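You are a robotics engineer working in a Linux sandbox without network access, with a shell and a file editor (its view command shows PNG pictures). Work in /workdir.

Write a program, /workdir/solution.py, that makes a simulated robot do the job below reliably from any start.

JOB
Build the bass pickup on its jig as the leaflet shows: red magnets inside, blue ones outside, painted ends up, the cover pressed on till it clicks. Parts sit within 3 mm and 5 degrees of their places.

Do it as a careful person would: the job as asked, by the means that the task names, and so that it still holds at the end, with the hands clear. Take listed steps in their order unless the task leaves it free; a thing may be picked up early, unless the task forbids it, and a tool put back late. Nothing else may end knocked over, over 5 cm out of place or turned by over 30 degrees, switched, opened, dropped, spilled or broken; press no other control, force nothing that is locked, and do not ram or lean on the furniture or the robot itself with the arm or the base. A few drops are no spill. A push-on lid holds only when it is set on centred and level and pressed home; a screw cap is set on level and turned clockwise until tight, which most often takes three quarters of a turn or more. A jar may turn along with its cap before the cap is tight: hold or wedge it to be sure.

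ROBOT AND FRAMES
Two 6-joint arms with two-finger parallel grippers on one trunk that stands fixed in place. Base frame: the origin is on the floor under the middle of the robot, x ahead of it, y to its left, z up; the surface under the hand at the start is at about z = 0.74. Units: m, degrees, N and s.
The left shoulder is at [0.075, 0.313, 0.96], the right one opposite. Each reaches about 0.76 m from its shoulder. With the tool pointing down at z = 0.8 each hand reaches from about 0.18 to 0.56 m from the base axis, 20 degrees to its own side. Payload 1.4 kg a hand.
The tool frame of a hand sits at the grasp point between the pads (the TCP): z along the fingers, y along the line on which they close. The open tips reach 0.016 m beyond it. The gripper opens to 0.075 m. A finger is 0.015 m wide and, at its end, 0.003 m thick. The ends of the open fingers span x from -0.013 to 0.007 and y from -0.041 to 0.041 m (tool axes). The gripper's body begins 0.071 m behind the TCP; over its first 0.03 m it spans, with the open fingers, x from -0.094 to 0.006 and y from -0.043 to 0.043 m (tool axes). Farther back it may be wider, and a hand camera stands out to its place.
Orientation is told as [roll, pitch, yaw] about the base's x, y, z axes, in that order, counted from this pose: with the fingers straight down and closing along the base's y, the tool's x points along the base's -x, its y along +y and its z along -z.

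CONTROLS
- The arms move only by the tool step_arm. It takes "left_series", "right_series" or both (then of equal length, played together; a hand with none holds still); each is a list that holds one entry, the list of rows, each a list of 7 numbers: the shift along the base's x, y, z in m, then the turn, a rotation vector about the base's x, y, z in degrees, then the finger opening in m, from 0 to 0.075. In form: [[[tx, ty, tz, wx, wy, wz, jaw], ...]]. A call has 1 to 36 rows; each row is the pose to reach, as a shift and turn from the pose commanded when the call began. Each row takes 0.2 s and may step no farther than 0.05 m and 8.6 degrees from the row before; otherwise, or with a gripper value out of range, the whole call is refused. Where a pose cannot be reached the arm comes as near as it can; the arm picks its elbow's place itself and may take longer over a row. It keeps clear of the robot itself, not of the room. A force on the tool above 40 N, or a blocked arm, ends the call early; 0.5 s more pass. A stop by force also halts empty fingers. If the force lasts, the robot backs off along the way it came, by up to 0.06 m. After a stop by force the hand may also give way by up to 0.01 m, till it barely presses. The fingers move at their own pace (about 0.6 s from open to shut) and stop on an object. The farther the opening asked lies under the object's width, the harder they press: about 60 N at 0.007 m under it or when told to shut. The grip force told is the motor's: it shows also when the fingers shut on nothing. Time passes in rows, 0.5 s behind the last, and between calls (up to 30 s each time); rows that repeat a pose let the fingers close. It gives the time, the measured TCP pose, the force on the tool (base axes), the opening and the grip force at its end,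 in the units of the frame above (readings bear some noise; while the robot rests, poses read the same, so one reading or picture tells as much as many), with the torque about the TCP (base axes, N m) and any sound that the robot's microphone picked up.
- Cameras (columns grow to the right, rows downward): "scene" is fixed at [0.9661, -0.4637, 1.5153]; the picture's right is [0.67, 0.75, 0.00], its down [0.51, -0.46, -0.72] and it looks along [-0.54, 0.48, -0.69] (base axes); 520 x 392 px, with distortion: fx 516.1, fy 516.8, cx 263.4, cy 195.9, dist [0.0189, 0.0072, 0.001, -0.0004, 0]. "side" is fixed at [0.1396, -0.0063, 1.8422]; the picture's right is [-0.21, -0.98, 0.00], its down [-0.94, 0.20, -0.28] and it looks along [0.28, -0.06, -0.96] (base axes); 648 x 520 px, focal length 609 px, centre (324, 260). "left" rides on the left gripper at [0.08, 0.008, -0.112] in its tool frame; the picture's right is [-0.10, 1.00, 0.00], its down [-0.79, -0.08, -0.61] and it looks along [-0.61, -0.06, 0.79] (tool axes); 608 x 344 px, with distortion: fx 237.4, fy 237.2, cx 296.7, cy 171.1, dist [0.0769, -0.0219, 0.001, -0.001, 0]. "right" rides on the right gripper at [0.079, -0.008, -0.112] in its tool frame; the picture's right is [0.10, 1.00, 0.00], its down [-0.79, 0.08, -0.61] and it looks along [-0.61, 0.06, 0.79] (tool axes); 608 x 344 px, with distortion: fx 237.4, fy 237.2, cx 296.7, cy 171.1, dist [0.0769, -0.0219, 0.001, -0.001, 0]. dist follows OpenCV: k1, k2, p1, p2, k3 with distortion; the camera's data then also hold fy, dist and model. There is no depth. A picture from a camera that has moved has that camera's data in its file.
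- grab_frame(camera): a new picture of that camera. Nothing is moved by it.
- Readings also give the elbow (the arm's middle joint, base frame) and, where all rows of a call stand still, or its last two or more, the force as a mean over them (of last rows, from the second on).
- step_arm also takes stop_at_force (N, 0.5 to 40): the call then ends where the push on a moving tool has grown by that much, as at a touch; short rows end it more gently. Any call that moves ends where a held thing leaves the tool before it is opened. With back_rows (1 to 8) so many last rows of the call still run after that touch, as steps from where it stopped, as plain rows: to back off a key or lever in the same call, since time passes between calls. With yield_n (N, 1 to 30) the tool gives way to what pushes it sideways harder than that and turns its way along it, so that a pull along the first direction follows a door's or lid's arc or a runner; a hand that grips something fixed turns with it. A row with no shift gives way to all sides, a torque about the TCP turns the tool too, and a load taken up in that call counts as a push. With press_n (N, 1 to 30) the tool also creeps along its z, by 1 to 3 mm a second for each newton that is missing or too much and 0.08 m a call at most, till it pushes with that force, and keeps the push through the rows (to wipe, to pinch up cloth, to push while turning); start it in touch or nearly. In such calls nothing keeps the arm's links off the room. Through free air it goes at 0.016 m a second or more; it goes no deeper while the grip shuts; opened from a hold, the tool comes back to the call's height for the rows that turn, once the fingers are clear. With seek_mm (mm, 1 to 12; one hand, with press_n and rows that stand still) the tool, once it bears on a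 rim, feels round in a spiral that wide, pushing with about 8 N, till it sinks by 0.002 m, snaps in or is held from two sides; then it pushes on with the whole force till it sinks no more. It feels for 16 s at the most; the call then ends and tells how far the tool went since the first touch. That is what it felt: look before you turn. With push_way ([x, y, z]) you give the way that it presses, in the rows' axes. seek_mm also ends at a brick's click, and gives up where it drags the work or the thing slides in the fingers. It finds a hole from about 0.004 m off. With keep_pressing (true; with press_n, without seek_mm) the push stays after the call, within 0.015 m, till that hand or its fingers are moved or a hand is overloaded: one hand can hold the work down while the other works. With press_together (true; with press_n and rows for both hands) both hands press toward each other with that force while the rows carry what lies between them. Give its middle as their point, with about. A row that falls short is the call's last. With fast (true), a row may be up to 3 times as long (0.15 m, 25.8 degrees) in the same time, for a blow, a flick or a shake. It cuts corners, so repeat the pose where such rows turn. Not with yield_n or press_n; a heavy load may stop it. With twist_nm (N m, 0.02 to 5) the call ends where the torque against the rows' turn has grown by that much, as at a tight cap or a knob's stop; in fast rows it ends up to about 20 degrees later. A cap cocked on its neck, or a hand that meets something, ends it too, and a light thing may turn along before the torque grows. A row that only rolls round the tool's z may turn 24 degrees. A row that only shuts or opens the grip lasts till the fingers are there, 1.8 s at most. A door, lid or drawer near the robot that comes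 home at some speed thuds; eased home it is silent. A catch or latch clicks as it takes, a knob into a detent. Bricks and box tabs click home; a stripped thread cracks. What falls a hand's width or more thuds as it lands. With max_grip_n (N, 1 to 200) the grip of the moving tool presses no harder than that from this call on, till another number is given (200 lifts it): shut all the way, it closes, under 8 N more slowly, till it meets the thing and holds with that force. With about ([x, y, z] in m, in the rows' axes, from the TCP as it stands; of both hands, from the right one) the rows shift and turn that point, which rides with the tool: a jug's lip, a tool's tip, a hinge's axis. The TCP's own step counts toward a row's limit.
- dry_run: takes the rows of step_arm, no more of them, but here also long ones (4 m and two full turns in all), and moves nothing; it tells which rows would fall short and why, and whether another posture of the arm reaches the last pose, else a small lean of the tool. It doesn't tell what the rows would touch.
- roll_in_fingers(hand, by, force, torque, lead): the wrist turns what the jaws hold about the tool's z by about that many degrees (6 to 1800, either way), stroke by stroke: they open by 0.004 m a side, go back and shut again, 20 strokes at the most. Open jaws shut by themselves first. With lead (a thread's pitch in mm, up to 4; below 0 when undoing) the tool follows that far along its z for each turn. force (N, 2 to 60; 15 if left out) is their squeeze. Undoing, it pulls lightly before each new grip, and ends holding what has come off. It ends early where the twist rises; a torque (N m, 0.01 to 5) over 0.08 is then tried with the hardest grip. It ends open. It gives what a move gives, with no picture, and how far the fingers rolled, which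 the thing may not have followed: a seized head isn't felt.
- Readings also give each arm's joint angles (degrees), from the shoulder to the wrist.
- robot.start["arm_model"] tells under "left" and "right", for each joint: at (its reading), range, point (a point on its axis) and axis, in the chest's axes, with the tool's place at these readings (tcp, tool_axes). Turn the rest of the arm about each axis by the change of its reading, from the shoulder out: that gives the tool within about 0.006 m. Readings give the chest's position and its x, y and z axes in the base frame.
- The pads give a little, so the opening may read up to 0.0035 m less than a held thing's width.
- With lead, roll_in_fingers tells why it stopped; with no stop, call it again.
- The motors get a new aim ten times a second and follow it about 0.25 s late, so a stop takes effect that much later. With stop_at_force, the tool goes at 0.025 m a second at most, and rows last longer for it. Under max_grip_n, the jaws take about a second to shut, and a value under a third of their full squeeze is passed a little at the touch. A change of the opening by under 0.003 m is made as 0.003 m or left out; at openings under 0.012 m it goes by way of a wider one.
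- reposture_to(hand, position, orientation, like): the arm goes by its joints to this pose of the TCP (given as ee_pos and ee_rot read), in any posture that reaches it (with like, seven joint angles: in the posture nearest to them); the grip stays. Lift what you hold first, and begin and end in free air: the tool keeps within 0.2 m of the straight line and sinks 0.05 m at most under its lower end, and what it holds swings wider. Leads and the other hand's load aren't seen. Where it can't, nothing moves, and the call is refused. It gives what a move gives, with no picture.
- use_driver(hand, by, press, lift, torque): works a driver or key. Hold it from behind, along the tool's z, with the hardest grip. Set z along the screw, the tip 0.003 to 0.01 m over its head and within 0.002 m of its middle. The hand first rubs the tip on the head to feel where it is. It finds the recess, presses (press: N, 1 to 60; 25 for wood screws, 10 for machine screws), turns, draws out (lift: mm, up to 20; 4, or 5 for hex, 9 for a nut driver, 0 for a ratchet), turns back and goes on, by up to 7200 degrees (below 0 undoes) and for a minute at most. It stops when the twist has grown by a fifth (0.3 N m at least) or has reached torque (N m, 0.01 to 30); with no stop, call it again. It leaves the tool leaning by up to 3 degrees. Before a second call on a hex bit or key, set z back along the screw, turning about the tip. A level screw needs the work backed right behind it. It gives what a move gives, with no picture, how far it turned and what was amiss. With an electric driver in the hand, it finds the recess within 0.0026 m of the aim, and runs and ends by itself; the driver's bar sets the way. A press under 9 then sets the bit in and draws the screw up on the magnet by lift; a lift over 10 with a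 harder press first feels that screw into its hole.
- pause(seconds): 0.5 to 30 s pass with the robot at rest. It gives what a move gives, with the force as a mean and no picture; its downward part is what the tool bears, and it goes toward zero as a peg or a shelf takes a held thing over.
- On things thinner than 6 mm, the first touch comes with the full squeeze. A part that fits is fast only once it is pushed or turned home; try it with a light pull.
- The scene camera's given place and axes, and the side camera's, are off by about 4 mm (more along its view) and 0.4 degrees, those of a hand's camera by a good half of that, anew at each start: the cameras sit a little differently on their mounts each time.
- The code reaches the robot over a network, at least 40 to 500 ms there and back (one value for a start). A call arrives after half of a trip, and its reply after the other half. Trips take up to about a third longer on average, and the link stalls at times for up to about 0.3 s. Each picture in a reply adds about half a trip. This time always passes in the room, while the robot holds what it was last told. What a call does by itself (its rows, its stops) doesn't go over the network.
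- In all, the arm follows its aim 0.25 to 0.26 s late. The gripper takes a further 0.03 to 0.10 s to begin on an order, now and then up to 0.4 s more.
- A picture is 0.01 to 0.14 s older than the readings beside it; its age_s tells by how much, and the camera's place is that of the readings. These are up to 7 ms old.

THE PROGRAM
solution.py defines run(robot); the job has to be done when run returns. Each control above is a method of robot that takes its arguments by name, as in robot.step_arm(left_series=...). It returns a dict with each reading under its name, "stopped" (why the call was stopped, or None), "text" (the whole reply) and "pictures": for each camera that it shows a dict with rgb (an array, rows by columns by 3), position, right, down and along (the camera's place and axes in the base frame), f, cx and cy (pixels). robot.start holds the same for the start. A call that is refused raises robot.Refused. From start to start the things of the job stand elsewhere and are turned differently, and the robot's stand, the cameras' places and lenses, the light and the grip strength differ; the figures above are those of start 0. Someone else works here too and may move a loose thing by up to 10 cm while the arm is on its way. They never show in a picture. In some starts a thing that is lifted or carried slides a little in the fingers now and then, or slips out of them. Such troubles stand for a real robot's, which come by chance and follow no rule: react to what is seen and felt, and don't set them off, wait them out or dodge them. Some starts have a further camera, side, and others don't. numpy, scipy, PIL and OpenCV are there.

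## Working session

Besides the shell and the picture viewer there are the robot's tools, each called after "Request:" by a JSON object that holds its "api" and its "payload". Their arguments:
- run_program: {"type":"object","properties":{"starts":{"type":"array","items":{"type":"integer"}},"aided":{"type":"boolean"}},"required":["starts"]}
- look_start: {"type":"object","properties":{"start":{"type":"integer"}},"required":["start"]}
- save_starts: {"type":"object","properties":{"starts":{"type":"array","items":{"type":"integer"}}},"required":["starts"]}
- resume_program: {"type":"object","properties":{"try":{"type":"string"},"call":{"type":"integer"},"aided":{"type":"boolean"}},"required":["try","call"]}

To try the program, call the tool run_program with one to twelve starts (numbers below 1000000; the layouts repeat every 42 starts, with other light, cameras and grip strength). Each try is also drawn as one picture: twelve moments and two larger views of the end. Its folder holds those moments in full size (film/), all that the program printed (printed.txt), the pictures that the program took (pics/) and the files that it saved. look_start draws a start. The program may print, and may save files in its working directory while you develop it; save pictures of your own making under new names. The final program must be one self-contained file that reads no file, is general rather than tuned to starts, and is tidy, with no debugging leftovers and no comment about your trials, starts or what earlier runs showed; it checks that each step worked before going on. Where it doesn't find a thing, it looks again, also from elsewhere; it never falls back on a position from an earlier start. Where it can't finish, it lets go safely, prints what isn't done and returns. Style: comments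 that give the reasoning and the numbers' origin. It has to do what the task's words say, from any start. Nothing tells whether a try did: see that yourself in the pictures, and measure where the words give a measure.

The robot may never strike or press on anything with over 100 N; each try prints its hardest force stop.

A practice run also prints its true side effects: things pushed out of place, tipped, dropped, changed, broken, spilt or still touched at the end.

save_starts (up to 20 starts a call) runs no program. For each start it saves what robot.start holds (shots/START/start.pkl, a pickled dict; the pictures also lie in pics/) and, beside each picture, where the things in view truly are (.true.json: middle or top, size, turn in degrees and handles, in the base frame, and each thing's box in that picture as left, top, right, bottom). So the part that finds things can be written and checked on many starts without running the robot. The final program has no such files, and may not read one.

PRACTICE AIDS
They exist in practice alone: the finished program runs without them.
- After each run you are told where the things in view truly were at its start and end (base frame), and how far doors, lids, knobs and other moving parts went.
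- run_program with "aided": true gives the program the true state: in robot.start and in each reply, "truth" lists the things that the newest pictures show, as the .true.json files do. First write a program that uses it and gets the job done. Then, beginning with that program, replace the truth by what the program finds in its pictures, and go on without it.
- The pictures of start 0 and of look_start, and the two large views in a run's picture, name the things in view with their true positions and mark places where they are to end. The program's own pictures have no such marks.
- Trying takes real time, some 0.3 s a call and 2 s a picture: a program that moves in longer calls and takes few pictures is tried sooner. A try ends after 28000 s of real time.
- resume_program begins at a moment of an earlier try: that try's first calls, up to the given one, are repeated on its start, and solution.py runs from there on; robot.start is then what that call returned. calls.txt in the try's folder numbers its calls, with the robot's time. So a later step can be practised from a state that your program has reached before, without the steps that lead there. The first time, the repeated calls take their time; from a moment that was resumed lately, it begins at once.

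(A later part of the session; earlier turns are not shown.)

```bash
cd /workdir && ls && cat build.sh && wc -l src/* && sed -n 150,330p src/6_job.py
```

```text
__pycache__
_all.py
ba.py
ba1.pkl
ba2.pkl
ba2.py
build.sh
cal.py
clip.pkl
cmp.py
col.pkl
crop.py
d0.pkl
d1.pkl
dev.py
devwrap.py
e1.py
e2.py
e3.py
e4.py
e5.py
e6.py
e_wrap.py
ed.py
err.pkl
exp_common.py
fc.py
frozen
g.py
jt.py
kin0.py
later.txt
lyset.py
mc.py
mk_sv.sh
mk_truth.py
mont.py
near.py
nt.sh
o1
o2
o_100_new.pkl
o_100_new.txt
o_100_old.pkl
o_100_old.txt
o_125_full.pkl
o_125_full.txt
o_125_new.pkl
o_125_new.txt
o_125_old.pkl
o_125_old.txt
o_140_full.pkl
o_140_full.txt
o_140_half.pkl
o_140_half.txt
o_140_old.pkl
o_140_old.txt
o_l0.txt
o_l1.txt
o_x.pkl
out
p1.py
p2.py
p3.py
p4.py
p5.py
p6.py
pics
reg.pkl
replay.py
rp.py
runs
shots
sol_015.py
sol_024.py
solution.py
src
src_026
src_027
src_030
src_031
src_032
src_034
src_035
src_038
src_041
src_042
src_043
src_044
src_045
st.py
start0
svl.py
t1.py
t10.py
t11.py
t12.py
t13.py
t14.py
t15.py
t16.py
t17.py
t18.py
t19.py
t2.py
t20.py
t21.py
t22.py
t23.py
t24.py
t25.py
t26.py
t27.py
t28.py
t29.py
t3.py
t30.py
t31.py
t32.py
t33.py
t34.py
t35.py
t36.py
t37.py
t38.py
t39.py
t4.py
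t40.py
t41.py
t42.py
t43.py
t44.py
t45.py
t46.py
t47.py
t48.py
t49.py
t5.py
t50.py
t51.py
t52.py
t53.py
t54.py
t55.py
t56.py
t57.py
t58.py
t59.py
t6.py
t60.py
t61.py
t62.py
t63.py
t64.py
t65.py
t66.py
t67.py
t68.py
t69.py
t7.py
t70.py
t71.py
t72.py
t73.py
t74.py
t75.py
t76.py
t77.py
t78.py
t79.py
t8.py
t80.py
t81.py
t82.py
t83.py
t84.py
t85.py
t86.py
t9.py
tab.py
th.sh
truth.pkl
v
vis0.py
#!/bin/bash
# build.sh [final]: concatenates the pieces into solution.py (with the logging wrapper unless final)
cd /workdir
if [ "$1" = final ]; then cat src/[0-9]*.py | grep -v -E '^ *note(_fit|_swell)?\(' > solution.py; else cat src/[0-9]*.py devwrap.py > solution.py; fi
python3 -m py_compile solution.py && wc -l solution.py
   327 src/1_base.py
   291 src/2_view.py
    61 src/2b_belief.py
   326 src/3_arm.py
   279 src/4_world.py
   184 src/5_plan.py
   567 src/6_job.py
  2035 total
            if not any([bench.measure(view, thing).good for thing in near]):
                for thing in others:
                    if thing not in near and thing not in bench.plates:
                        bench.measure(view, thing)
            if part:
                fit = bench.measure(view, part)
                return fit if fit.good or not slack.any() else bench.measure(view, part, slack=slack)
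        finally:
            bench.belief.drop(view)

    def inspect(self, part):
        """Measures a part from the front, 40 degrees off the vertical, where its height shows."""
        arm = min(self.arms, key=self.parked.__contains__)
        self.travel(arm, arm.within_reach(tool_pose(part.pose[:3, 3] + (part.shape.size[2] + 55) * UP, 0, -20 * DEG)))
        if not self.look(arm, part, MOVED_A_LITTLE).good:
            raise Trouble(f"the {part.name} is not where it should be")

    def measure_load(self, arm, view):
        """The part is taken to lie as it was gripped, unless it fits much better as if it had
        slid. The fingers often shade it, so its colour doesn't count here."""
        shape, expected = arm.load.shape.in_air, inv(arm.mount) @ arm.gripped
        doubt, slipped = (JUST_GRIPPED, SLIPPED) if shape.kind == "plate" else (MAGNET_GRIPPED, MAGNET_SLIPPED)
        if shape.kind == "lying":       # it only goes to the table, and is seen end on
            return
        fit = view.polish(shape, inv(arm.mount) @ arm.hold, expected, doubt, ())
        if fit.edges < 0.8:
            fit = max(fit, view.fit(shape, expected, doubt), key=lambda fit: fit.edges)
        if fit.edges < 0.6:
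            slid, top = view.fit(shape, expected, slipped), shape.size[2] * UP
            moved = norm(view.project(point(slid.pose, top)) - view.project(point(fit.pose, top)))
            if slid.edges > max(fit.edges + 0.3, 0.7) and (shape.kind == "plate" or moved > 2):
                fit = slid
        if fit.edges < 0.5 and shape.kind == "plate":
            raise Trouble(f"the {arm.load.name} is not seen in the hand")
        change = to_twist(inv(expected) @ fit.pose)
        if change @ np.linalg.solve(doubt, change) > 12 and fit.edges > 0.7:
            fit = view.polish(shape, fit.pose, expected, slipped, ())
            note("slid", change, to_twist(inv(expected) @ fit.pose))
            arm.gripped = arm.mount @ fit.pose
        note_fit(view, shape, fit)
        arm.hold = arm.mount @ fit.pose

    # -- taking a part

    def take(self, route):
        """Picks a part up. Returns False, with the hand still over it, if from nearby the part
        turns out to lie so differently that its route should be planned anew."""
        bench, arm, part, planned = self.bench, route.arm, route.part, route.tool
        width, height = part.shape.width_in(route.grasp), part.shape.size[2]
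        arm.opening = width + PLAY_TO_TAKE[1]
        for each in self.arms:
            each.snapped = False
        self.travel(arm, drawn_back(planned, 60))
        if not self.look(arm, part, MOVED_A_LITTLE).good:
            raise Trouble(f"the {part.name} is not where it was")
        if norm((route.tool - planned)[:3, 3]) > 8 or norm(turn_of(inv(planned) @ route.tool)) > 8 * DEG:
            note("replan", to_twist(inv(planned) @ route.tool))
            return False
        low = height < 6 or part.shape.kind == "lying"      # the fingertips go down to what it lies on
        self.descend(arm, part, route.turn @ route.grasp, min(height, 12) + 10, (-2.5, 0.6) if low else (-2, 1.6),
                     {"plate": 4, "upright": 1.8, "lying": 2.5}[part.shape.kind], 3)
        short = apply(inv(part.pose) @ arm.pose(), TIP_CORNERS)[:, 2].min()
        if height < 6 and short > 0.5:      # nearly shut, the fingers get lower beside a propped plate
            arm.opening = width + 3
            self.must(arm, arm.slide_to(lifted(arm.pose(), -short), free=False))
        self.must(arm, arm.grip(0, max_grip_n=GRIP))
        note("gap", arm.gap)
        if not width - 4 < arm.gap < width + 1.5:
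            raise Trouble(f"the fingers did not close on the {part.name}")
        hold = inv(arm.pose()) @ part.pose @ route.turn
        # The pads centre the part and square it with themselves.
        across = hold[:3, np.abs(hold[1, :3]).argmax()]
        hold[:3, :3] = rigid(turn=np.cross(across, (0, np.sign(across[1]), 0)))[:3, :3] @ hold[:3, :3]
        hold[1, 3] = 0
        arm.load, arm.hold, arm.gripped = part, hold, hold
        bench.forget(part)
        part.postures = POSTURES.get(part.shape.colour, part.postures)
        self.must(arm, arm.slide_to(lifted(arm.pose(), 30)))
        self.look(arm)
        note("hold", to_twist(inv(hold) @ arm.hold))
        return True

    def descend(self, arm, part, tool, rise, heights, along, across):
        """Brings the empty hand down by rise to a pose in the part's axes: to between two heights
        from it, and within so much along and across the fingers. What a descent misses is
        allowed for in the next. A hand that stays a little high all the same has met what the
        part lies on, so the bounds widen."""
        (low, high), allowance = heights, np.zeros(3)
        up = (drawn_back(part.pose @ tool, 1) - part.pose @ tool)[:3, 3]
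        middle = (low + high) / 2 * up
        for attempt in range(7):
            self.must(arm, arm.slide_to(drawn_back(part.pose @ tool, rise)))
            fit = self.look(arm, part, MOVED_A_LITTLE)
            if not fit.good and (attempt or fit.seen > 0.5 and fit.colour < 0.1):
                raise Trouble(f"the {part.name} is not where it was")
            self.must(arm, arm.slide_to(rigid(allowance + middle) @ part.pose @ tool, free=low + high > -1))
            self.look(arm, part)
            error, closing = point(arm.pose(), FINGERTIP) - point(part.pose @ tool, FINGERTIP), arm.pose()[:3, 1]
            note("descend", part.name, error, error @ closing)
            if (low - 0.25 * attempt < error @ up < high + 0.4 * attempt and abs(error @ closing) < across
                    and abs(error @ np.cross(closing, up)) < along + 0.2 * attempt):
                return
            allowance -= 0.5 * np.clip(error - middle, -4, 4)
        raise Trouble(f"the fingers do not get down to the {part.name}")

    # -- setting it down

    def way_down(self, arm, seat):
        """The least cost of bringing the held part to a seat, the part's turn there, and how high
        it is let go: higher than planned if it lies deeper in the hand than planned."""
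        drops, (turns, slanting) = seat.drop + np.arange(4), placings(arm.load.shape)
        tools = np.array([lifted(seat.pose, drop) @ turns @ inv(arm.hold) for drop in drops])
        costs = effort(self.bench, arm, tools, arm.load_width + PLAY_TO_LEAVE, None) + slanting
        costs += 1.5 * (drops[:, None] - seat.drop)
        drop, turn = np.unravel_index(costs.argmin(), costs.shape)
        return costs.min(), turns[turn], drops[drop]

    def deliver(self, arm, seat):
        """Brings the held part onto its guides and leaves it there."""
        part = arm.load
        for attempt in range(len(AIMS)):
            cost, turn, drop = self.way_down(arm, seat)
            note("deliver", cost, drop, tilt_of(turn) / DEG)
            if cost >= NEVER:
                raise Trouble(f"the {part.name} lies so in the hand that it can't go to its seat")
            first, aim = seat.guides[0], turn @ flat(*AIMS[attempt], 0)
            self.travel(arm, lifted(first.pose, first.entry + 26) @ turn @ inv(arm.hold))
            self.look(arm)
            if (self.line_up(arm, first, aim) and all(self.coax(arm, guide, aim) for guide in seat.guides)
                    and self.lower(arm, seat, turn, drop)):
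                self.let_go(arm)
                self.bench.put(part, seat.pose, JUST_LEFT if part.shape.kind == "plate" else MAGNET_LEFT, seat.base)
                return
            self.must(arm, arm.slide_to(lifted(arm.pose(), 16), free=False))
        raise Trouble(f"the {part.name} does not go down")

    def lower(self, arm, seat, turn, drop):
        """Takes the held part down its guides to where it is let go, with a light push if it rubs.
        Returns whether it is surely on them. A magnet that stops early only seemed to be."""
        shape = arm.load.shape
        above = seat.offset_of(arm.pose() @ arm.hold, shape)[1]
        for force in (0, 4):
            if above < min(drop + 1.5, 7.5):
                return True
            if force:
                self.must(arm, arm.push(arm.hold[:3, 3], force))
            else:
                self.must(arm, arm.slide_to(lifted(seat.pose, drop - 1.5) @ turn @ inv(arm.hold), pace=4, free=False))
            self.look(arm)
            above = seat.offset_of(arm.pose() @ arm.hold, shape)[1]
            note("down", *seat.offset_of(arm.pose() @ arm.hold, shape))
        if above < seat.entry - (5 if shape.kind == "plate" else 6.5):
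            return True
        self.learn_depth(arm, above - seat.entry)
        return False

    @staticmethod
    def learn_depth(arm, height):
        """A picture tells a held magnet's distance only to a few mm. But one that doesn't enter
        rests on the rim, some 0.3 mm down the chamfer, at whatever height it seems to be."""
        if arm.load.shape.kind == "upright" and abs(height) < 7:
            sight = (arm.hold - arm.mount)[:3, 3]
            arm.gripped = arm.hold = rigid(-0.7 * (height + 0.3) * sight / (arm.pose()[2, :3] @ sight)) @ arm.hold

    def set_down(self, arm, seats):
        """Puts the held part on the table, at the handiest of the seats. If it lies so in the
        hand that none suits, it goes down as it hangs."""
        (cost, turn, drop), seat = min(((self.way_down(arm, seat), seat) for seat in seats), key=lambda way: way[0][0])
        tool, part = lifted(seat.pose, drop) @ turn @ inv(arm.hold), arm.load
        note("deliver", cost, drop)
        if cost >= NEVER:
            tool, body = arm.within_reach(rigid((seat.pose - arm.pose())[:3, 3]) @ arm.pose()), arm.body()
            tool = lifted(tool, TABLE - (apply(tool, body[:, :3])[:, 2] - body[:, 3]).min())
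        self.travel(arm, lifted(tool, 22))
        self.look(arm)
        self.must(arm, arm.slide_to(lifted(tool, -2), pace=5, free=False))
        self.must(arm, arm.push(FINGERTIP, 1.0))
        pose = arm.pose() @ arm.hold
        note("down", pose[:3, 3], tilt_of(pose) / DEG)
        if tilt_of(pose) > 20 * DEG:        # it falls over, and has to be looked for
            self.let_go(arm)
```

```bash
cd /workdir && cat ed.py && cat devwrap.py
```

```text
def sub(f,a,b):
    f=f if '/' in f or f.startswith('dev') else [x for x in __import__('glob').glob('/workdir/src/*') if x.split('/')[-1].startswith(f+'_')][0]
    s=open(f).read(); assert s.count(a)==1,(f,a[:60],s.count(a)); open(f,'w').write(s.replace(a,b))
def between(f,a,b,new):
    """replaces from the start of a up to (not including) b; b=None: to the end"""
    f=f if '/' in f or f.startswith('dev') else [x for x in __import__('glob').glob('/workdir/src/*') if x.split('/')[-1].startswith(f+'_')][0]
    s=open(f).read(); assert s.count(a)==1,(f,a[:60],s.count(a)); i=s.index(a); j=len(s) if b is None else s.index(b,i+1); open(f,'w').write(s[:i]+new+s[j:])


# ================================================================ development wrapper
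import pickle as _pickle, time as _time, traceback as _tb, os as _os
np.set_printoptions(precision=2, suppress=True, linewidth=170, floatmode="fixed")
_STATE = {"calls": 0, "log": [], "shots": 0}
DRAW = True


def note(*items):
    if items[0] == "slabs" and max([f[1] for f in items[2]], default=0) == 0:
        return
    out = []
    for i in items:
        if isinstance(i, np.ndarray) and i.shape == (6,) and not (items[-1] is i and items[0] == "thread"):
            i = i / [1, 1, 1, DEG, DEG, DEG]
        out.append(f"{i:.2f}" if isinstance(i, float) else str(i))
    print(f"[{_STATE['calls']}]", *out, flush=True, file=_STATE.get("out"))


def describe(r):
    T = r.tool
    return (f"{r.arm.name} c{r.cost:.1f} lean{np.arcsin(-r.grasp[0, 2] * np.sign(r.grasp[1, 1])) / DEG:.0f} x{point(r.grasp, FINGERTIP)[0]:.0f} "
            f"z{point(r.grasp, FINGERTIP)[2]:.1f} yaw{np.arctan2(-T[0, 1], T[1, 1]) / DEG:.0f}" + ("" if r.seat.entry else f" ->rest {r.seat.pose[:2, 3].round()}"))


def _pack(reply):
    reply = dict(reply)
    reply["pictures"] = {c: dict(p, rgb=cv2.imencode(".png", p["rgb"])[1]) for c, p in (reply.get("pictures") or {}).items()}
    return reply


class _Logged:
    def __init__(self, robot):
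        self.robot, self.start, self.Refused = robot, robot.start, robot.Refused
        _STATE["log"].append(("start", {}, _pack(robot.start)))

    def __getattr__(self, name):
        def call(**kw):
            reply = getattr(self.robot, name)(**kw)
            _STATE["calls"] += 1
            _STATE["log"].append((name, kw, _pack(reply)))
            if reply.get("stopped") or any(w in reply["text"] for w in ("click", "thud", "crack", "sound", "heard", "out of reach")):
                note("!!", reply.get("stopped"), "|", [l[:200] for l in reply["text"].split("\n") if not l.startswith(("left_", "right_", "chest", "t:", "stopped")) and "joints allow" not in l])
            return reply
        return call


_fit, _polish = View.fit, View.polish


def _logged_fit(self, shape, expected, covariance, blockers=()):
    fit = _fit(self, shape, expected, covariance, blockers)
    fit.swell = getattr(self, "swell", 0)
    self.__dict__.setdefault("fits", []).append((shape, fit, blockers))
    return fit


View.fit = _logged_fit


def note_swell(view, shape, swell):
    view.swell = swell


def note_fit(view, shape, fit):
    view.__dict__.setdefault("fits", []).append((shape, fit, ()))


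_look = Arm.look


def _draw(view):
    k = 2
    im = cv2.resize(np.ascontiguousarray(np.clip(view.image, 0, 255).astype(np.uint8)[..., ::-1]), None, fx=k, fy=k, interpolation=cv2.INTER_CUBIC)
    row = 0
    for shape, fit, blockers in getattr(view, "fits", [])[-12:]:
        if fit.seen > 0:
            c = (0, 255, 0) if fit.good else (0, 0, 255)
            for p in view.outline(shape, fit.pose, blockers)[1]:
                cv2.circle(im, tuple(np.round(((p + .5) * k - .5) * 16).astype(int)), 14, c, -1, cv2.LINE_AA, 4)
            row += 1
            cv2.putText(im, f"{shape.colour} e{fit.edges:.2f} c{fit.colour:.2f} s{fit.seen:.2f} z{fit.surprise:.0f}", (4, 18 * row), 0, 0.55, c, 1, cv2.LINE_AA)
    _os.makedirs("fits", exist_ok=True)
    cv2.imwrite(f"fits/{view.call:03d}.jpg", im, [cv2.IMWRITE_JPEG_QUALITY, 88])


def _logged_look(self):
    if DRAW and _STATE.get("view") is not None:
        _draw(_STATE["view"])
    view = _look(self)
    view.call, _STATE["view"] = _STATE["calls"], view
    return view


Arm.look = _logged_look
_run = run


def run(robot):
    t0 = _time.process_time()
    _out = open("notes.txt", "w") if not _STATE.get("replay") else None
    _STATE["out"] = _out
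    try:
        _run(_Logged(robot))
    except Exception:
        print(_tb.format_exc()[-400:])
    finally:
        if DRAW and _STATE.get("view") is not None:
            _draw(_STATE["view"])
        if not _STATE.get("replay"):
            _pickle.dump(_STATE["log"], open("log.pkl", "wb"))
        print(f"cpu {_time.process_time() - t0:.0f} s, calls {_STATE['calls']}, t {_STATE['log'][-1][2].get('t')}")


def _keep_surveys(g, folder):
    """saves what each round of a survey starts from"""
    find, survey, st = g["Bench"].find_slabs, g["Builder"].survey, {}
    def things(b): return [b.jig] + b.boards + b.plates + b.magnets
    def _survey(self):
        st["first"] = None
        survey(self)
    def _find(self, views):
        if st["first"] is None:
            st["first"] = [(t.pose, t.former, t.shape.kind) for t in things(self)]
        find(self, views)
        _os.makedirs(folder, exist_ok=True)
        _pickle.dump(dict(views=[dict(call=v.call, pose=v.pose, clear=np.packbits(v.clear > 0), wood=v.wood) for v in views], things=st["first"],
                          leaflet=self.leaflet and (self.leaflet.pose, self.leaflet.shape.size)), open(f"{folder}/{g['_STATE']['calls']:04d}.pkl", "wb"))
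    g["Bench"].find_slabs, g["Builder"].survey = _find, _survey


if __name__ != "sol":
    _keep_surveys(globals(), "surveys")
```

```bash
cd /workdir && cat src/3_arm.py
```

```text
# ---------------------------------------------------------------- the arms

JOINTS = [0, 1, 3, 4, 5, 6]         # of the seven readings the third is no joint

# How far each joint trails its aim while it slides (friction over stiffness), as measured.
LAG = np.array([0.45, 1.35, 0.8, 0.7, 0.72, 0.65]) * DEG
SHOULDER, WRIST = np.eye(6)[1], np.array([0, 0, 0, 1, 1, 1])
STIFFNESS = np.array([80, 80, 80, 10, 10, 10]) * 1000.0     # N mm per radian, from pushes on the table


class Offsets:
    """What is to be added to the readings of six joints."""

    def __init__(self, covariance):
        self.values, self.covariance = np.zeros(6), covariance

    def nudge(self, change):
        self.values = self.values + change


class Arm:
    """One arm: its kinematics, its camera, and moves that allow for the joints' friction."""

    def __init__(self, robot, name, belief):
        self.robot, self.name, self.belief, self.side = robot, name, belief, 1 if name == "left" else -1
        start = robot.start
        model, chest = start["arm_model"][name], np.eye(4)
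        chest[:3, :3], chest[:3, 3] = np.transpose(start["chest axes"]), 1000 * np.array(start["chest position"])
        self.zero, self.limits = (np.array(model[key])[JOINTS] * DEG for key in ("at", "range"))
        self.points = apply(chest, 1000 * np.array(model["point"])[JOINTS])
        self.axes = np.array(model["axis"])[JOINTS] @ chest[:3, :3].T
        self.axes /= norm(self.axes, axis=1, keepdims=True)
        self.generators = np.zeros((6, 4, 4))
        self.generators[:, :3, :3] = np.cross(np.eye(3), self.axes[:, None])
        self.generators[:, :3, 3] = np.cross(self.points, self.axes)
        self.rest = chest @ rigid(1000 * np.array(model["tcp"]), turn_of(np.transpose(model["tool_axes"])))

        # The readings are off by a few mm but by up to 6 degrees at the fingertips, as the task
        # says. Fixed joint offsets of that effect explain it, but for a share that goes with posture.
        working = np.array([10, 45, 70, 65, 90, 10]) * DEG
        per_twist = inv(self.rates(self.forward(working)[0], working))
        self.bias = Offsets(per_twist @ spread(4, 4, 4, 2.2, 2.8, 3) @ per_twist.T)
        self.sag = Offsets(np.eye(6) * (0.3 * DEG) ** 2)
        for offsets in (self.bias, self.sag):
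            belief.add(offsets, offsets.covariance)
        self.snapped = False                # whether a snap has been heard
        self.take_reading(start)
        self.aim, self.last_seen = self.q.copy(), (self.q.copy(), 0.0)
        self.command, self.command_known = self.forward(self.q)[0], False
        self.lags = np.array([LAG, LAG])    # backward and forward
        self.opening, self.wood = 75.0, None
        self.load = self.hold = self.gripped = None     # the part in the hand; its pose on the tool now and at first
        self.told_mounts, self.mount, self.mount_seen = [], None, False
        self.take_picture(start["pictures"][name])

    # -- kinematics

    def forward(self, q):
        """The tool's pose at joint angles q (... x 6), and each joint's axis and a point on it."""
        pose, axes, points = np.eye(4), [], []
        angles = (q - self.zero)[..., None, None]
        for j, generator in enumerate(self.generators):
            angle = angles[..., j, :, :]
            pose = pose @ (np.eye(4) + np.sin(angle) * generator + (1 - np.cos(angle)) * (generator @ generator))
            axes.append(pose[..., :3, :3] @ self.axes[j])
            points.append(point(pose, self.points[j]))
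        return pose @ self.rest, np.stack(axes, -2), np.stack(points, -2)

    def inverse(self, poses, q=None):
        """Joint angles for the pose(s), regardless of limits, and how far they miss (mm).
        Without a first guess it starts from a bent arm that points at the pose. Steps are
        damped by the error itself, lest they fold the elbow over."""
        if q is None:
            reach = poses[..., :2, 3] - self.points[0, :2]
            swing = -np.arctan2(reach[..., 1], reach[..., 0])
            roll = swing + np.arctan2(poses[..., 0, 1], poses[..., 1, 1])
            q = np.stack(np.broadcast_arrays(swing, 50 * DEG, 75 * DEG, 55 * DEG, 90 * DEG, roll), -1)
        for _ in range(25):
            pose, axes, points = self.forward(q)
            turn = turn_of(poses @ np.swapaxes(pose * [1, 1, 1, 0], -1, -2))
            error = np.concatenate([(poses - pose)[..., :3, 3], 200 * turn], -1)       # turns count at a hand's length
            if np.abs(error).max() < 0.01:
                break
            rates = np.concatenate([np.cross(axes, pose[..., None, :3, 3] - points), 200 * axes], -1)
            damping = (5 + 0.4 * (error ** 2).sum(-1))[..., None, None] * np.eye(6)
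            q = q + np.linalg.solve(rates @ np.swapaxes(rates, -1, -2) + damping, rates @ error[..., None])[..., 0]
        return (q + np.pi) % (2 * np.pi) - np.pi, norm(error, axis=-1)

    def true(self, q=None):
        """The true joint angles at the readings q (by default the present ones)."""
        return (self.q if q is None else q) + self.bias.values + self.sag.values

    def pose(self, q=None):
        """Where the tool truly is when the joints read q."""
        return self.forward(self.true(q))[0]

    def rates(self, target, angles):
        """The twist of a pose that rides with the tool, per unit turn of each joint."""
        _, axes, points = self.forward(angles)
        return np.hstack([np.cross(axes, target[:3, 3] - points) @ target[:3, :3], axes @ target[:3, :3]]).T

    def joints(self, poses, near=None):
        """The readings at which the tool is truly at the pose(s), and the room left to the
        nearest limit in degrees (below 0: out of reach). The elbow is straight at 14 degrees;
        within 12 degrees of that it no longer governs the reach, so that counts as its limit."""
        shift = self.bias.values + self.sag.values
        q, miss = self.inverse(poses, None if near is None else near + shift)
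        q = q - shift
        low, high = q + np.minimum(shift, 0), q + np.maximum(shift, 0)      # of reading and true angle
        room = np.minimum(low - self.limits[:, 0], self.limits[:, 1] - high).min(-1)
        room = np.minimum(room, (low[..., 2] - 26 * DEG) / 2)
        return q, np.where(miss < 0.5, room / DEG, -99.0)

    def spheres(self, q, in_tool):
        """Spheres that ride with the tool, in the room, and the wrist's motor on either side."""
        pose, axes, _ = self.forward(self.true(q))
        motors = point(pose, (-44, 0, -166))[..., None, :] + np.array([[-65], [65]]) * axes[..., 4:5, :]
        middles = np.concatenate([apply(pose, in_tool[:, :3]), motors], -2)
        radii = np.broadcast_to(np.r_[in_tool[:, 3], 36, 36], middles.shape[:-1])
        return np.concatenate([middles, radii[..., None]], -1)

    # -- readings and pictures

    def call(self, control, **arguments):
        try:
            return getattr(self.robot, control)(**arguments)
        except self.robot.Refused as refusal:
            raise Trouble(f"{control} was refused: {refusal}") from None

    def take_reading(self, reply):
        self.reply = reply
        self.q = np.array(reply[self.name + "_joint angles"])[JOINTS] * DEG
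        self.gap = 1000 * reply[self.name + "_finger_gap"]
        self.snapped |= bool(re.search("heard:.*(snap|click)", reply.get("text", "")))

    def take_picture(self, picture):
        """The camera's place, as told with a picture, shows whether a joint has slipped since the
        last reading. Its told place on the tool is the mean of all so far. It truly sits a few mm
        off that; its picture of the wide open fingers tells by how much."""
        axes = np.transpose([picture["right"], picture["down"], picture["along"]])
        camera = rigid(1000 * np.array(picture["position"]), turn_of(axes))
        tool = self.forward(self.q)[0]
        self.told_mounts.append(to_twist(inv(tool) @ camera))
        told = from_twist(np.mean(self.told_mounts, 0))
        rates, doubt = self.rates(tool, self.q), spread(0.4, 0.4, 0.4, 0.03, 0.03, 0.03) / (0.15 * DEG) ** 2
        self.q = self.q + rates.T @ np.linalg.solve(rates @ rates.T + doubt, to_twist(inv(tool) @ camera @ inv(told)))
        if not self.mount_seen:
            fit = View(picture).fit(finger_shape(self.gap), inv(told), spread(2.5, 2.5, 2.5, 0.1, 0.1, 0.1))
            self.mount_seen = self.gap > 70 and fit.edges > 0.85
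            self.mount = inv(fit.pose) if self.mount_seen else told

    def look(self):
        """Takes a picture. The share of the offsets that goes with posture and load fades as
        these change; the baseplate's weight about doubles it."""
        picture = self.call("grab_frame", camera=self.name)["pictures"][self.name]
        self.take_picture(picture)
        (q, weight), self.last_seen = self.last_seen, (self.q.copy(), self.weight)
        self.sag.covariance = np.eye(6) * ((0.3 + 0.13 * self.weight) * DEG) ** 2
        change = 0.015 + np.abs(self.q - q).max() / (40 * DEG) + abs(self.weight - weight) / 2
        self.belief.fade(self.sag, np.exp(-change))
        view = View(picture, (self.mount, self.gap), self.wood)
        view.pose, self.wood = self.pose() @ self.mount, view.wood
        rates = self.rates(view.pose, self.true())
        self.belief.add(view, spread(0.05, 0.05, 0.05, 0.01, 0.01, 0.01), (self.bias, rates), (self.sag, rates))
        return view

    # -- moves

    def send(self, aims, **options):
        """Gives the joints these aims, one per row. Returns whether all rows ran."""
        chain = [self.aim]
        for aim in aims:            # a row may be 50 mm and 8.6 degrees long
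            step = to_twist(inv(self.forward(chain[-1])[0]) @ self.forward(aim)[0])
            count = int(max(norm(step[:3]) / 45, norm(step[3:]) / (7.5 * DEG))) + 1
            chain += list(np.linspace(chain[-1], aim, count + 1)[1:])
        chain = np.array(chain[1:])
        while len(chain):           # a call has 36 rows at most, and its turns stay unambiguous
            poses = self.forward(chain[:36])[0]
            turns = turn_of(poses @ inv(self.command)) / DEG
            count = np.r_[norm(turns, axis=1) > 100, True].argmax()
            rows = np.c_[(poses - self.command)[:, :3, 3] / 1000, turns, np.full(len(poses), self.opening / 1000)]
            self.take_reading(self.call("step_arm", **{self.name + "_series": [rows[:count].tolist()]}, **options))
            self.aim, self.command, chain = chain[count - 1], poses[count - 1], chain[count:]
            if self.reply["stopped"] or "out of reach" in self.reply["text"]:
                self.aim, self.command, self.command_known = self.q.copy(), self.forward(self.q)[0], False
                return False
        return True

    def follow(self, path, pace=30.0, free=True):
        """Goes along a path of readings at up to pace mm a row, easing in and out. Each joint's
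        aim leads by its lag, so that the joint itself keeps to the path. The lags differ by a third
        between arms and postures, so they are learnt from moves that end in free air."""
        path = np.vstack([self.q, path])
        poses = self.forward(path)[0]
        steps = to_twist(inv(poses[:-1]) @ poses[1:])
        along = np.r_[0, np.cumsum(np.maximum(norm(steps[:, :3], axis=1), 250 * norm(steps[:, 3:], axis=1)) + 1e-6)]
        count = int(1.3 * along[-1] / pace) + 4
        speeds = np.minimum(np.minimum(np.arange(1, count + 1) / 2, np.arange(count, 0, -1) ** 2 / 16), 1)
        marks = np.r_[0, np.cumsum(speeds)] / speeds.sum() * along[-1]
        rows = np.transpose([np.interp(marks, along, joint) for joint in path.T])
        aims, ways, runs = [], np.zeros(6), np.zeros(6)
        for row, step in zip(rows[1:], np.diff(rows, axis=0)):
            ways = np.where(np.abs(step) > 0.01 * DEG, np.sign(step), ways)
            runs = np.where(runs * ways > 0, runs, 0) + step
            aims.append(self.within_limits(row + self.bearing(row) + ways * self.lags[(ways > 0) * 1, range(6)]))
        done = self.send(aims + aims[-1:])
        if done and free:
            self.learn_lags(0.3 * np.array([-1 * (runs < -0.8 * DEG), runs > 0.8 * DEG]) * (rows[-1] - self.q))
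        return done

    def learn_lags(self, changes):
        self.lags = np.clip(self.lags + changes, 0.3 * LAG, 2 * LAG)

    def lead(self, q, local, force):
        """How far the aims must lead the joints to exert a force at a point of the tool."""
        pose, axes, points = self.forward(self.true(q))
        return (np.cross(point(pose, local) - points, force) * axes).sum(1) / STIFFNESS

    @property
    def load_width(self):
        return self.load.shape.width_in(inv(self.hold))

    @property
    def weight(self):
        return WEIGHT[self.load.shape.colour] if self.load else 0.0

    def bearing(self, q):
        """The lead that bears the part in the hand; the robot bears its own weight by itself."""
        return self.lead(q, self.hold[:3, 3], self.weight * UP) if self.load else np.zeros(6)

    def settle_command(self):
        """Rows count from the commanded pose, which isn't told. At the start and after a stop of
        either arm it is near the measured one; a move by the joints to there makes it exact."""
        if not self.command_known:
            self.aim, self.command, self.command_known = self.q.copy(), self.forward(self.q)[0], True
            angles = Rotation.from_matrix((self.command @ FINGERS_DOWN)[:3, :3]).as_euler("xyz", degrees=True)
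            with suppress(Trouble):         # it is refused close to the robot's body
                reply = self.call("reposture_to", hand=self.name, position=(self.command[:3, 3] / 1000).tolist(),
                                  orientation=angles.tolist(), like=self.reply[self.name + "_joint angles"])
                self.take_reading(reply)

    def within_limits(self, q):
        return np.clip(q, *(self.limits + [0.3 * DEG, -0.3 * DEG]).T)

    def within_reach(self, pose):
        """The pose, drawn toward the shoulder as far as it takes to reach it with ease, or else
        best. Within 290 mm of the trunk's axis the wrist might meet the robot's body."""
        poses = rigid(np.outer(np.linspace(0, 0.5, 26), (self.points[0] - pose[:3, 3]) * (1, 1, 0))) @ pose
        return poses[np.where(norm(poses[:, :2, 3], axis=1) > 290, np.minimum(self.joints(poses)[1], 7), -999).argmax()]

    def line(self, start, end):
        """The readings along the straight line between two poses, without those that take a
        straight elbow, and as far as the limits allow."""
        turn, shift = turn_of(end @ inv(start)), (end - start)[:3, 3]
        shares = np.linspace(0, 1, int(norm(shift) / 12) + 3)[1:, None]
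        poses = rigid(turn=shares * turn) @ start
        poses[:, :3, 3] = start[:3, 3] + shares * shift
        q, room = self.joints(poses)
        return self.within_limits(q[(room > -99) & (q[:, 2] > 20 * DEG)])

    def slide_to(self, pose, pace=12.0, free=True):
        return self.follow(np.vstack([self.q, self.line(self.pose(), pose)]), pace, free)

    def trim(self, change):
        """Turns wrist joints by less than they would jump if simply told to. Their aims swing
        about the goal, ever less, which leaves them within 0.15 degrees of it. The other joints
        are aimed at where they are, so they stick."""
        goal, moving = self.q + change, change != 0
        swings = np.r_[np.linspace(2.2, 1, 13) * (-1) ** np.arange(13), 0]
        leads = (self.lags[1] - self.lags[0]) / 2 + np.outer(swings, LAG)
        done = self.send(self.within_limits(goal + self.bearing(goal) + leads * moving))
        self.learn_lags(0.5 * np.outer((-1, 1), (goal - self.q) * moving))
        return done

    def dip(self, angle):
        """Lowers the hand by the shoulder alone."""
        aims = self.q + self.bearing(self.q) + np.outer([0.5, 0.85, 1, 1], SHOULDER * angle) + SHOULDER * self.lags[1]
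        return self.send(self.within_limits(aims))

    def pushing(self, q, local, force):
        """The aims with which a point of the tool presses down. The joints are so soft that a
        hard push takes a command far beyond the tool, and at 150 mm the arm counts as blocked.
        So the push slants as much as it takes to stay under that, up to what friction holds."""
        def aims(vector):
            return self.within_limits(q + self.lead(q, local, vector) + SHOULDER * self.lags[1])

        def beyond(vector):
            return (self.forward(aims(vector))[0] - self.forward(q)[0])[:3, 3]

        outward = -beyond(-force * UP) * (1, 1, 0)
        for slant in np.arange(0, 0.51, 0.025):
            vector = force * (slant * outward / norm(outward) - UP)
            if norm(beyond(vector)) < 138:
                break
        note_swell(self, None, (slant, norm(beyond(vector))))
        return aims(vector)

    def push(self, local, force, change=np.zeros(6), wiggle=0.0):
        """Presses down with a point of the tool, on what it touches or nearly so. With wiggle the
        wrist's aims go round meanwhile. At 2 lags that only frees the joints to yield to a lead-in;
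        from there the circles swell to so many lags, each worth 0.6 N, and shrink again."""
        aim, count = self.pushing(self.q + change, local, force), int(4 + 4 * wiggle) if wiggle else 1
        rounds, widths = np.arange(count) * np.pi / 2, 2 + (wiggle - 2) * np.sin(np.linspace(0, np.pi, count))
        wrist = np.c_[widths * np.cos(rounds), widths * np.sin(rounds), 2 * np.cos(0.75 * rounds)]
        circles = np.c_[np.zeros((count, 3)), wrist] * LAG * (wiggle > 0)
        return self.send(self.within_limits(np.vstack([np.linspace(self.aim, aim, 4)[1:], aim + circles, aim])))

    def ease(self):
        """Takes back any push."""
        return self.send(self.within_limits(np.linspace(self.aim, self.q + self.bearing(self.q), 5)[1:]))

    def grip(self, opening, **options):
        """Moves the fingers alone, with the joints at ease; the rows give them time."""
        self.opening = float(np.clip(opening, 0, 75))
        return self.send([self.within_limits(self.q)] * 4, **options)

    def body(self):
        """Spheres that fill the hand and points on the part in it, in the tool's axes."""
        spheres = hand_spheres(max(self.gap, self.opening))
        if self.load is None:
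            return spheres
        length, width, height = self.load.shape.size
        box = list(product(np.linspace(-length / 2, length / 2, 9), (-width / 2, 0, width / 2), (0, height)))
        return np.vstack([spheres, np.c_[apply(self.hold, box), np.zeros(len(box))]])
```

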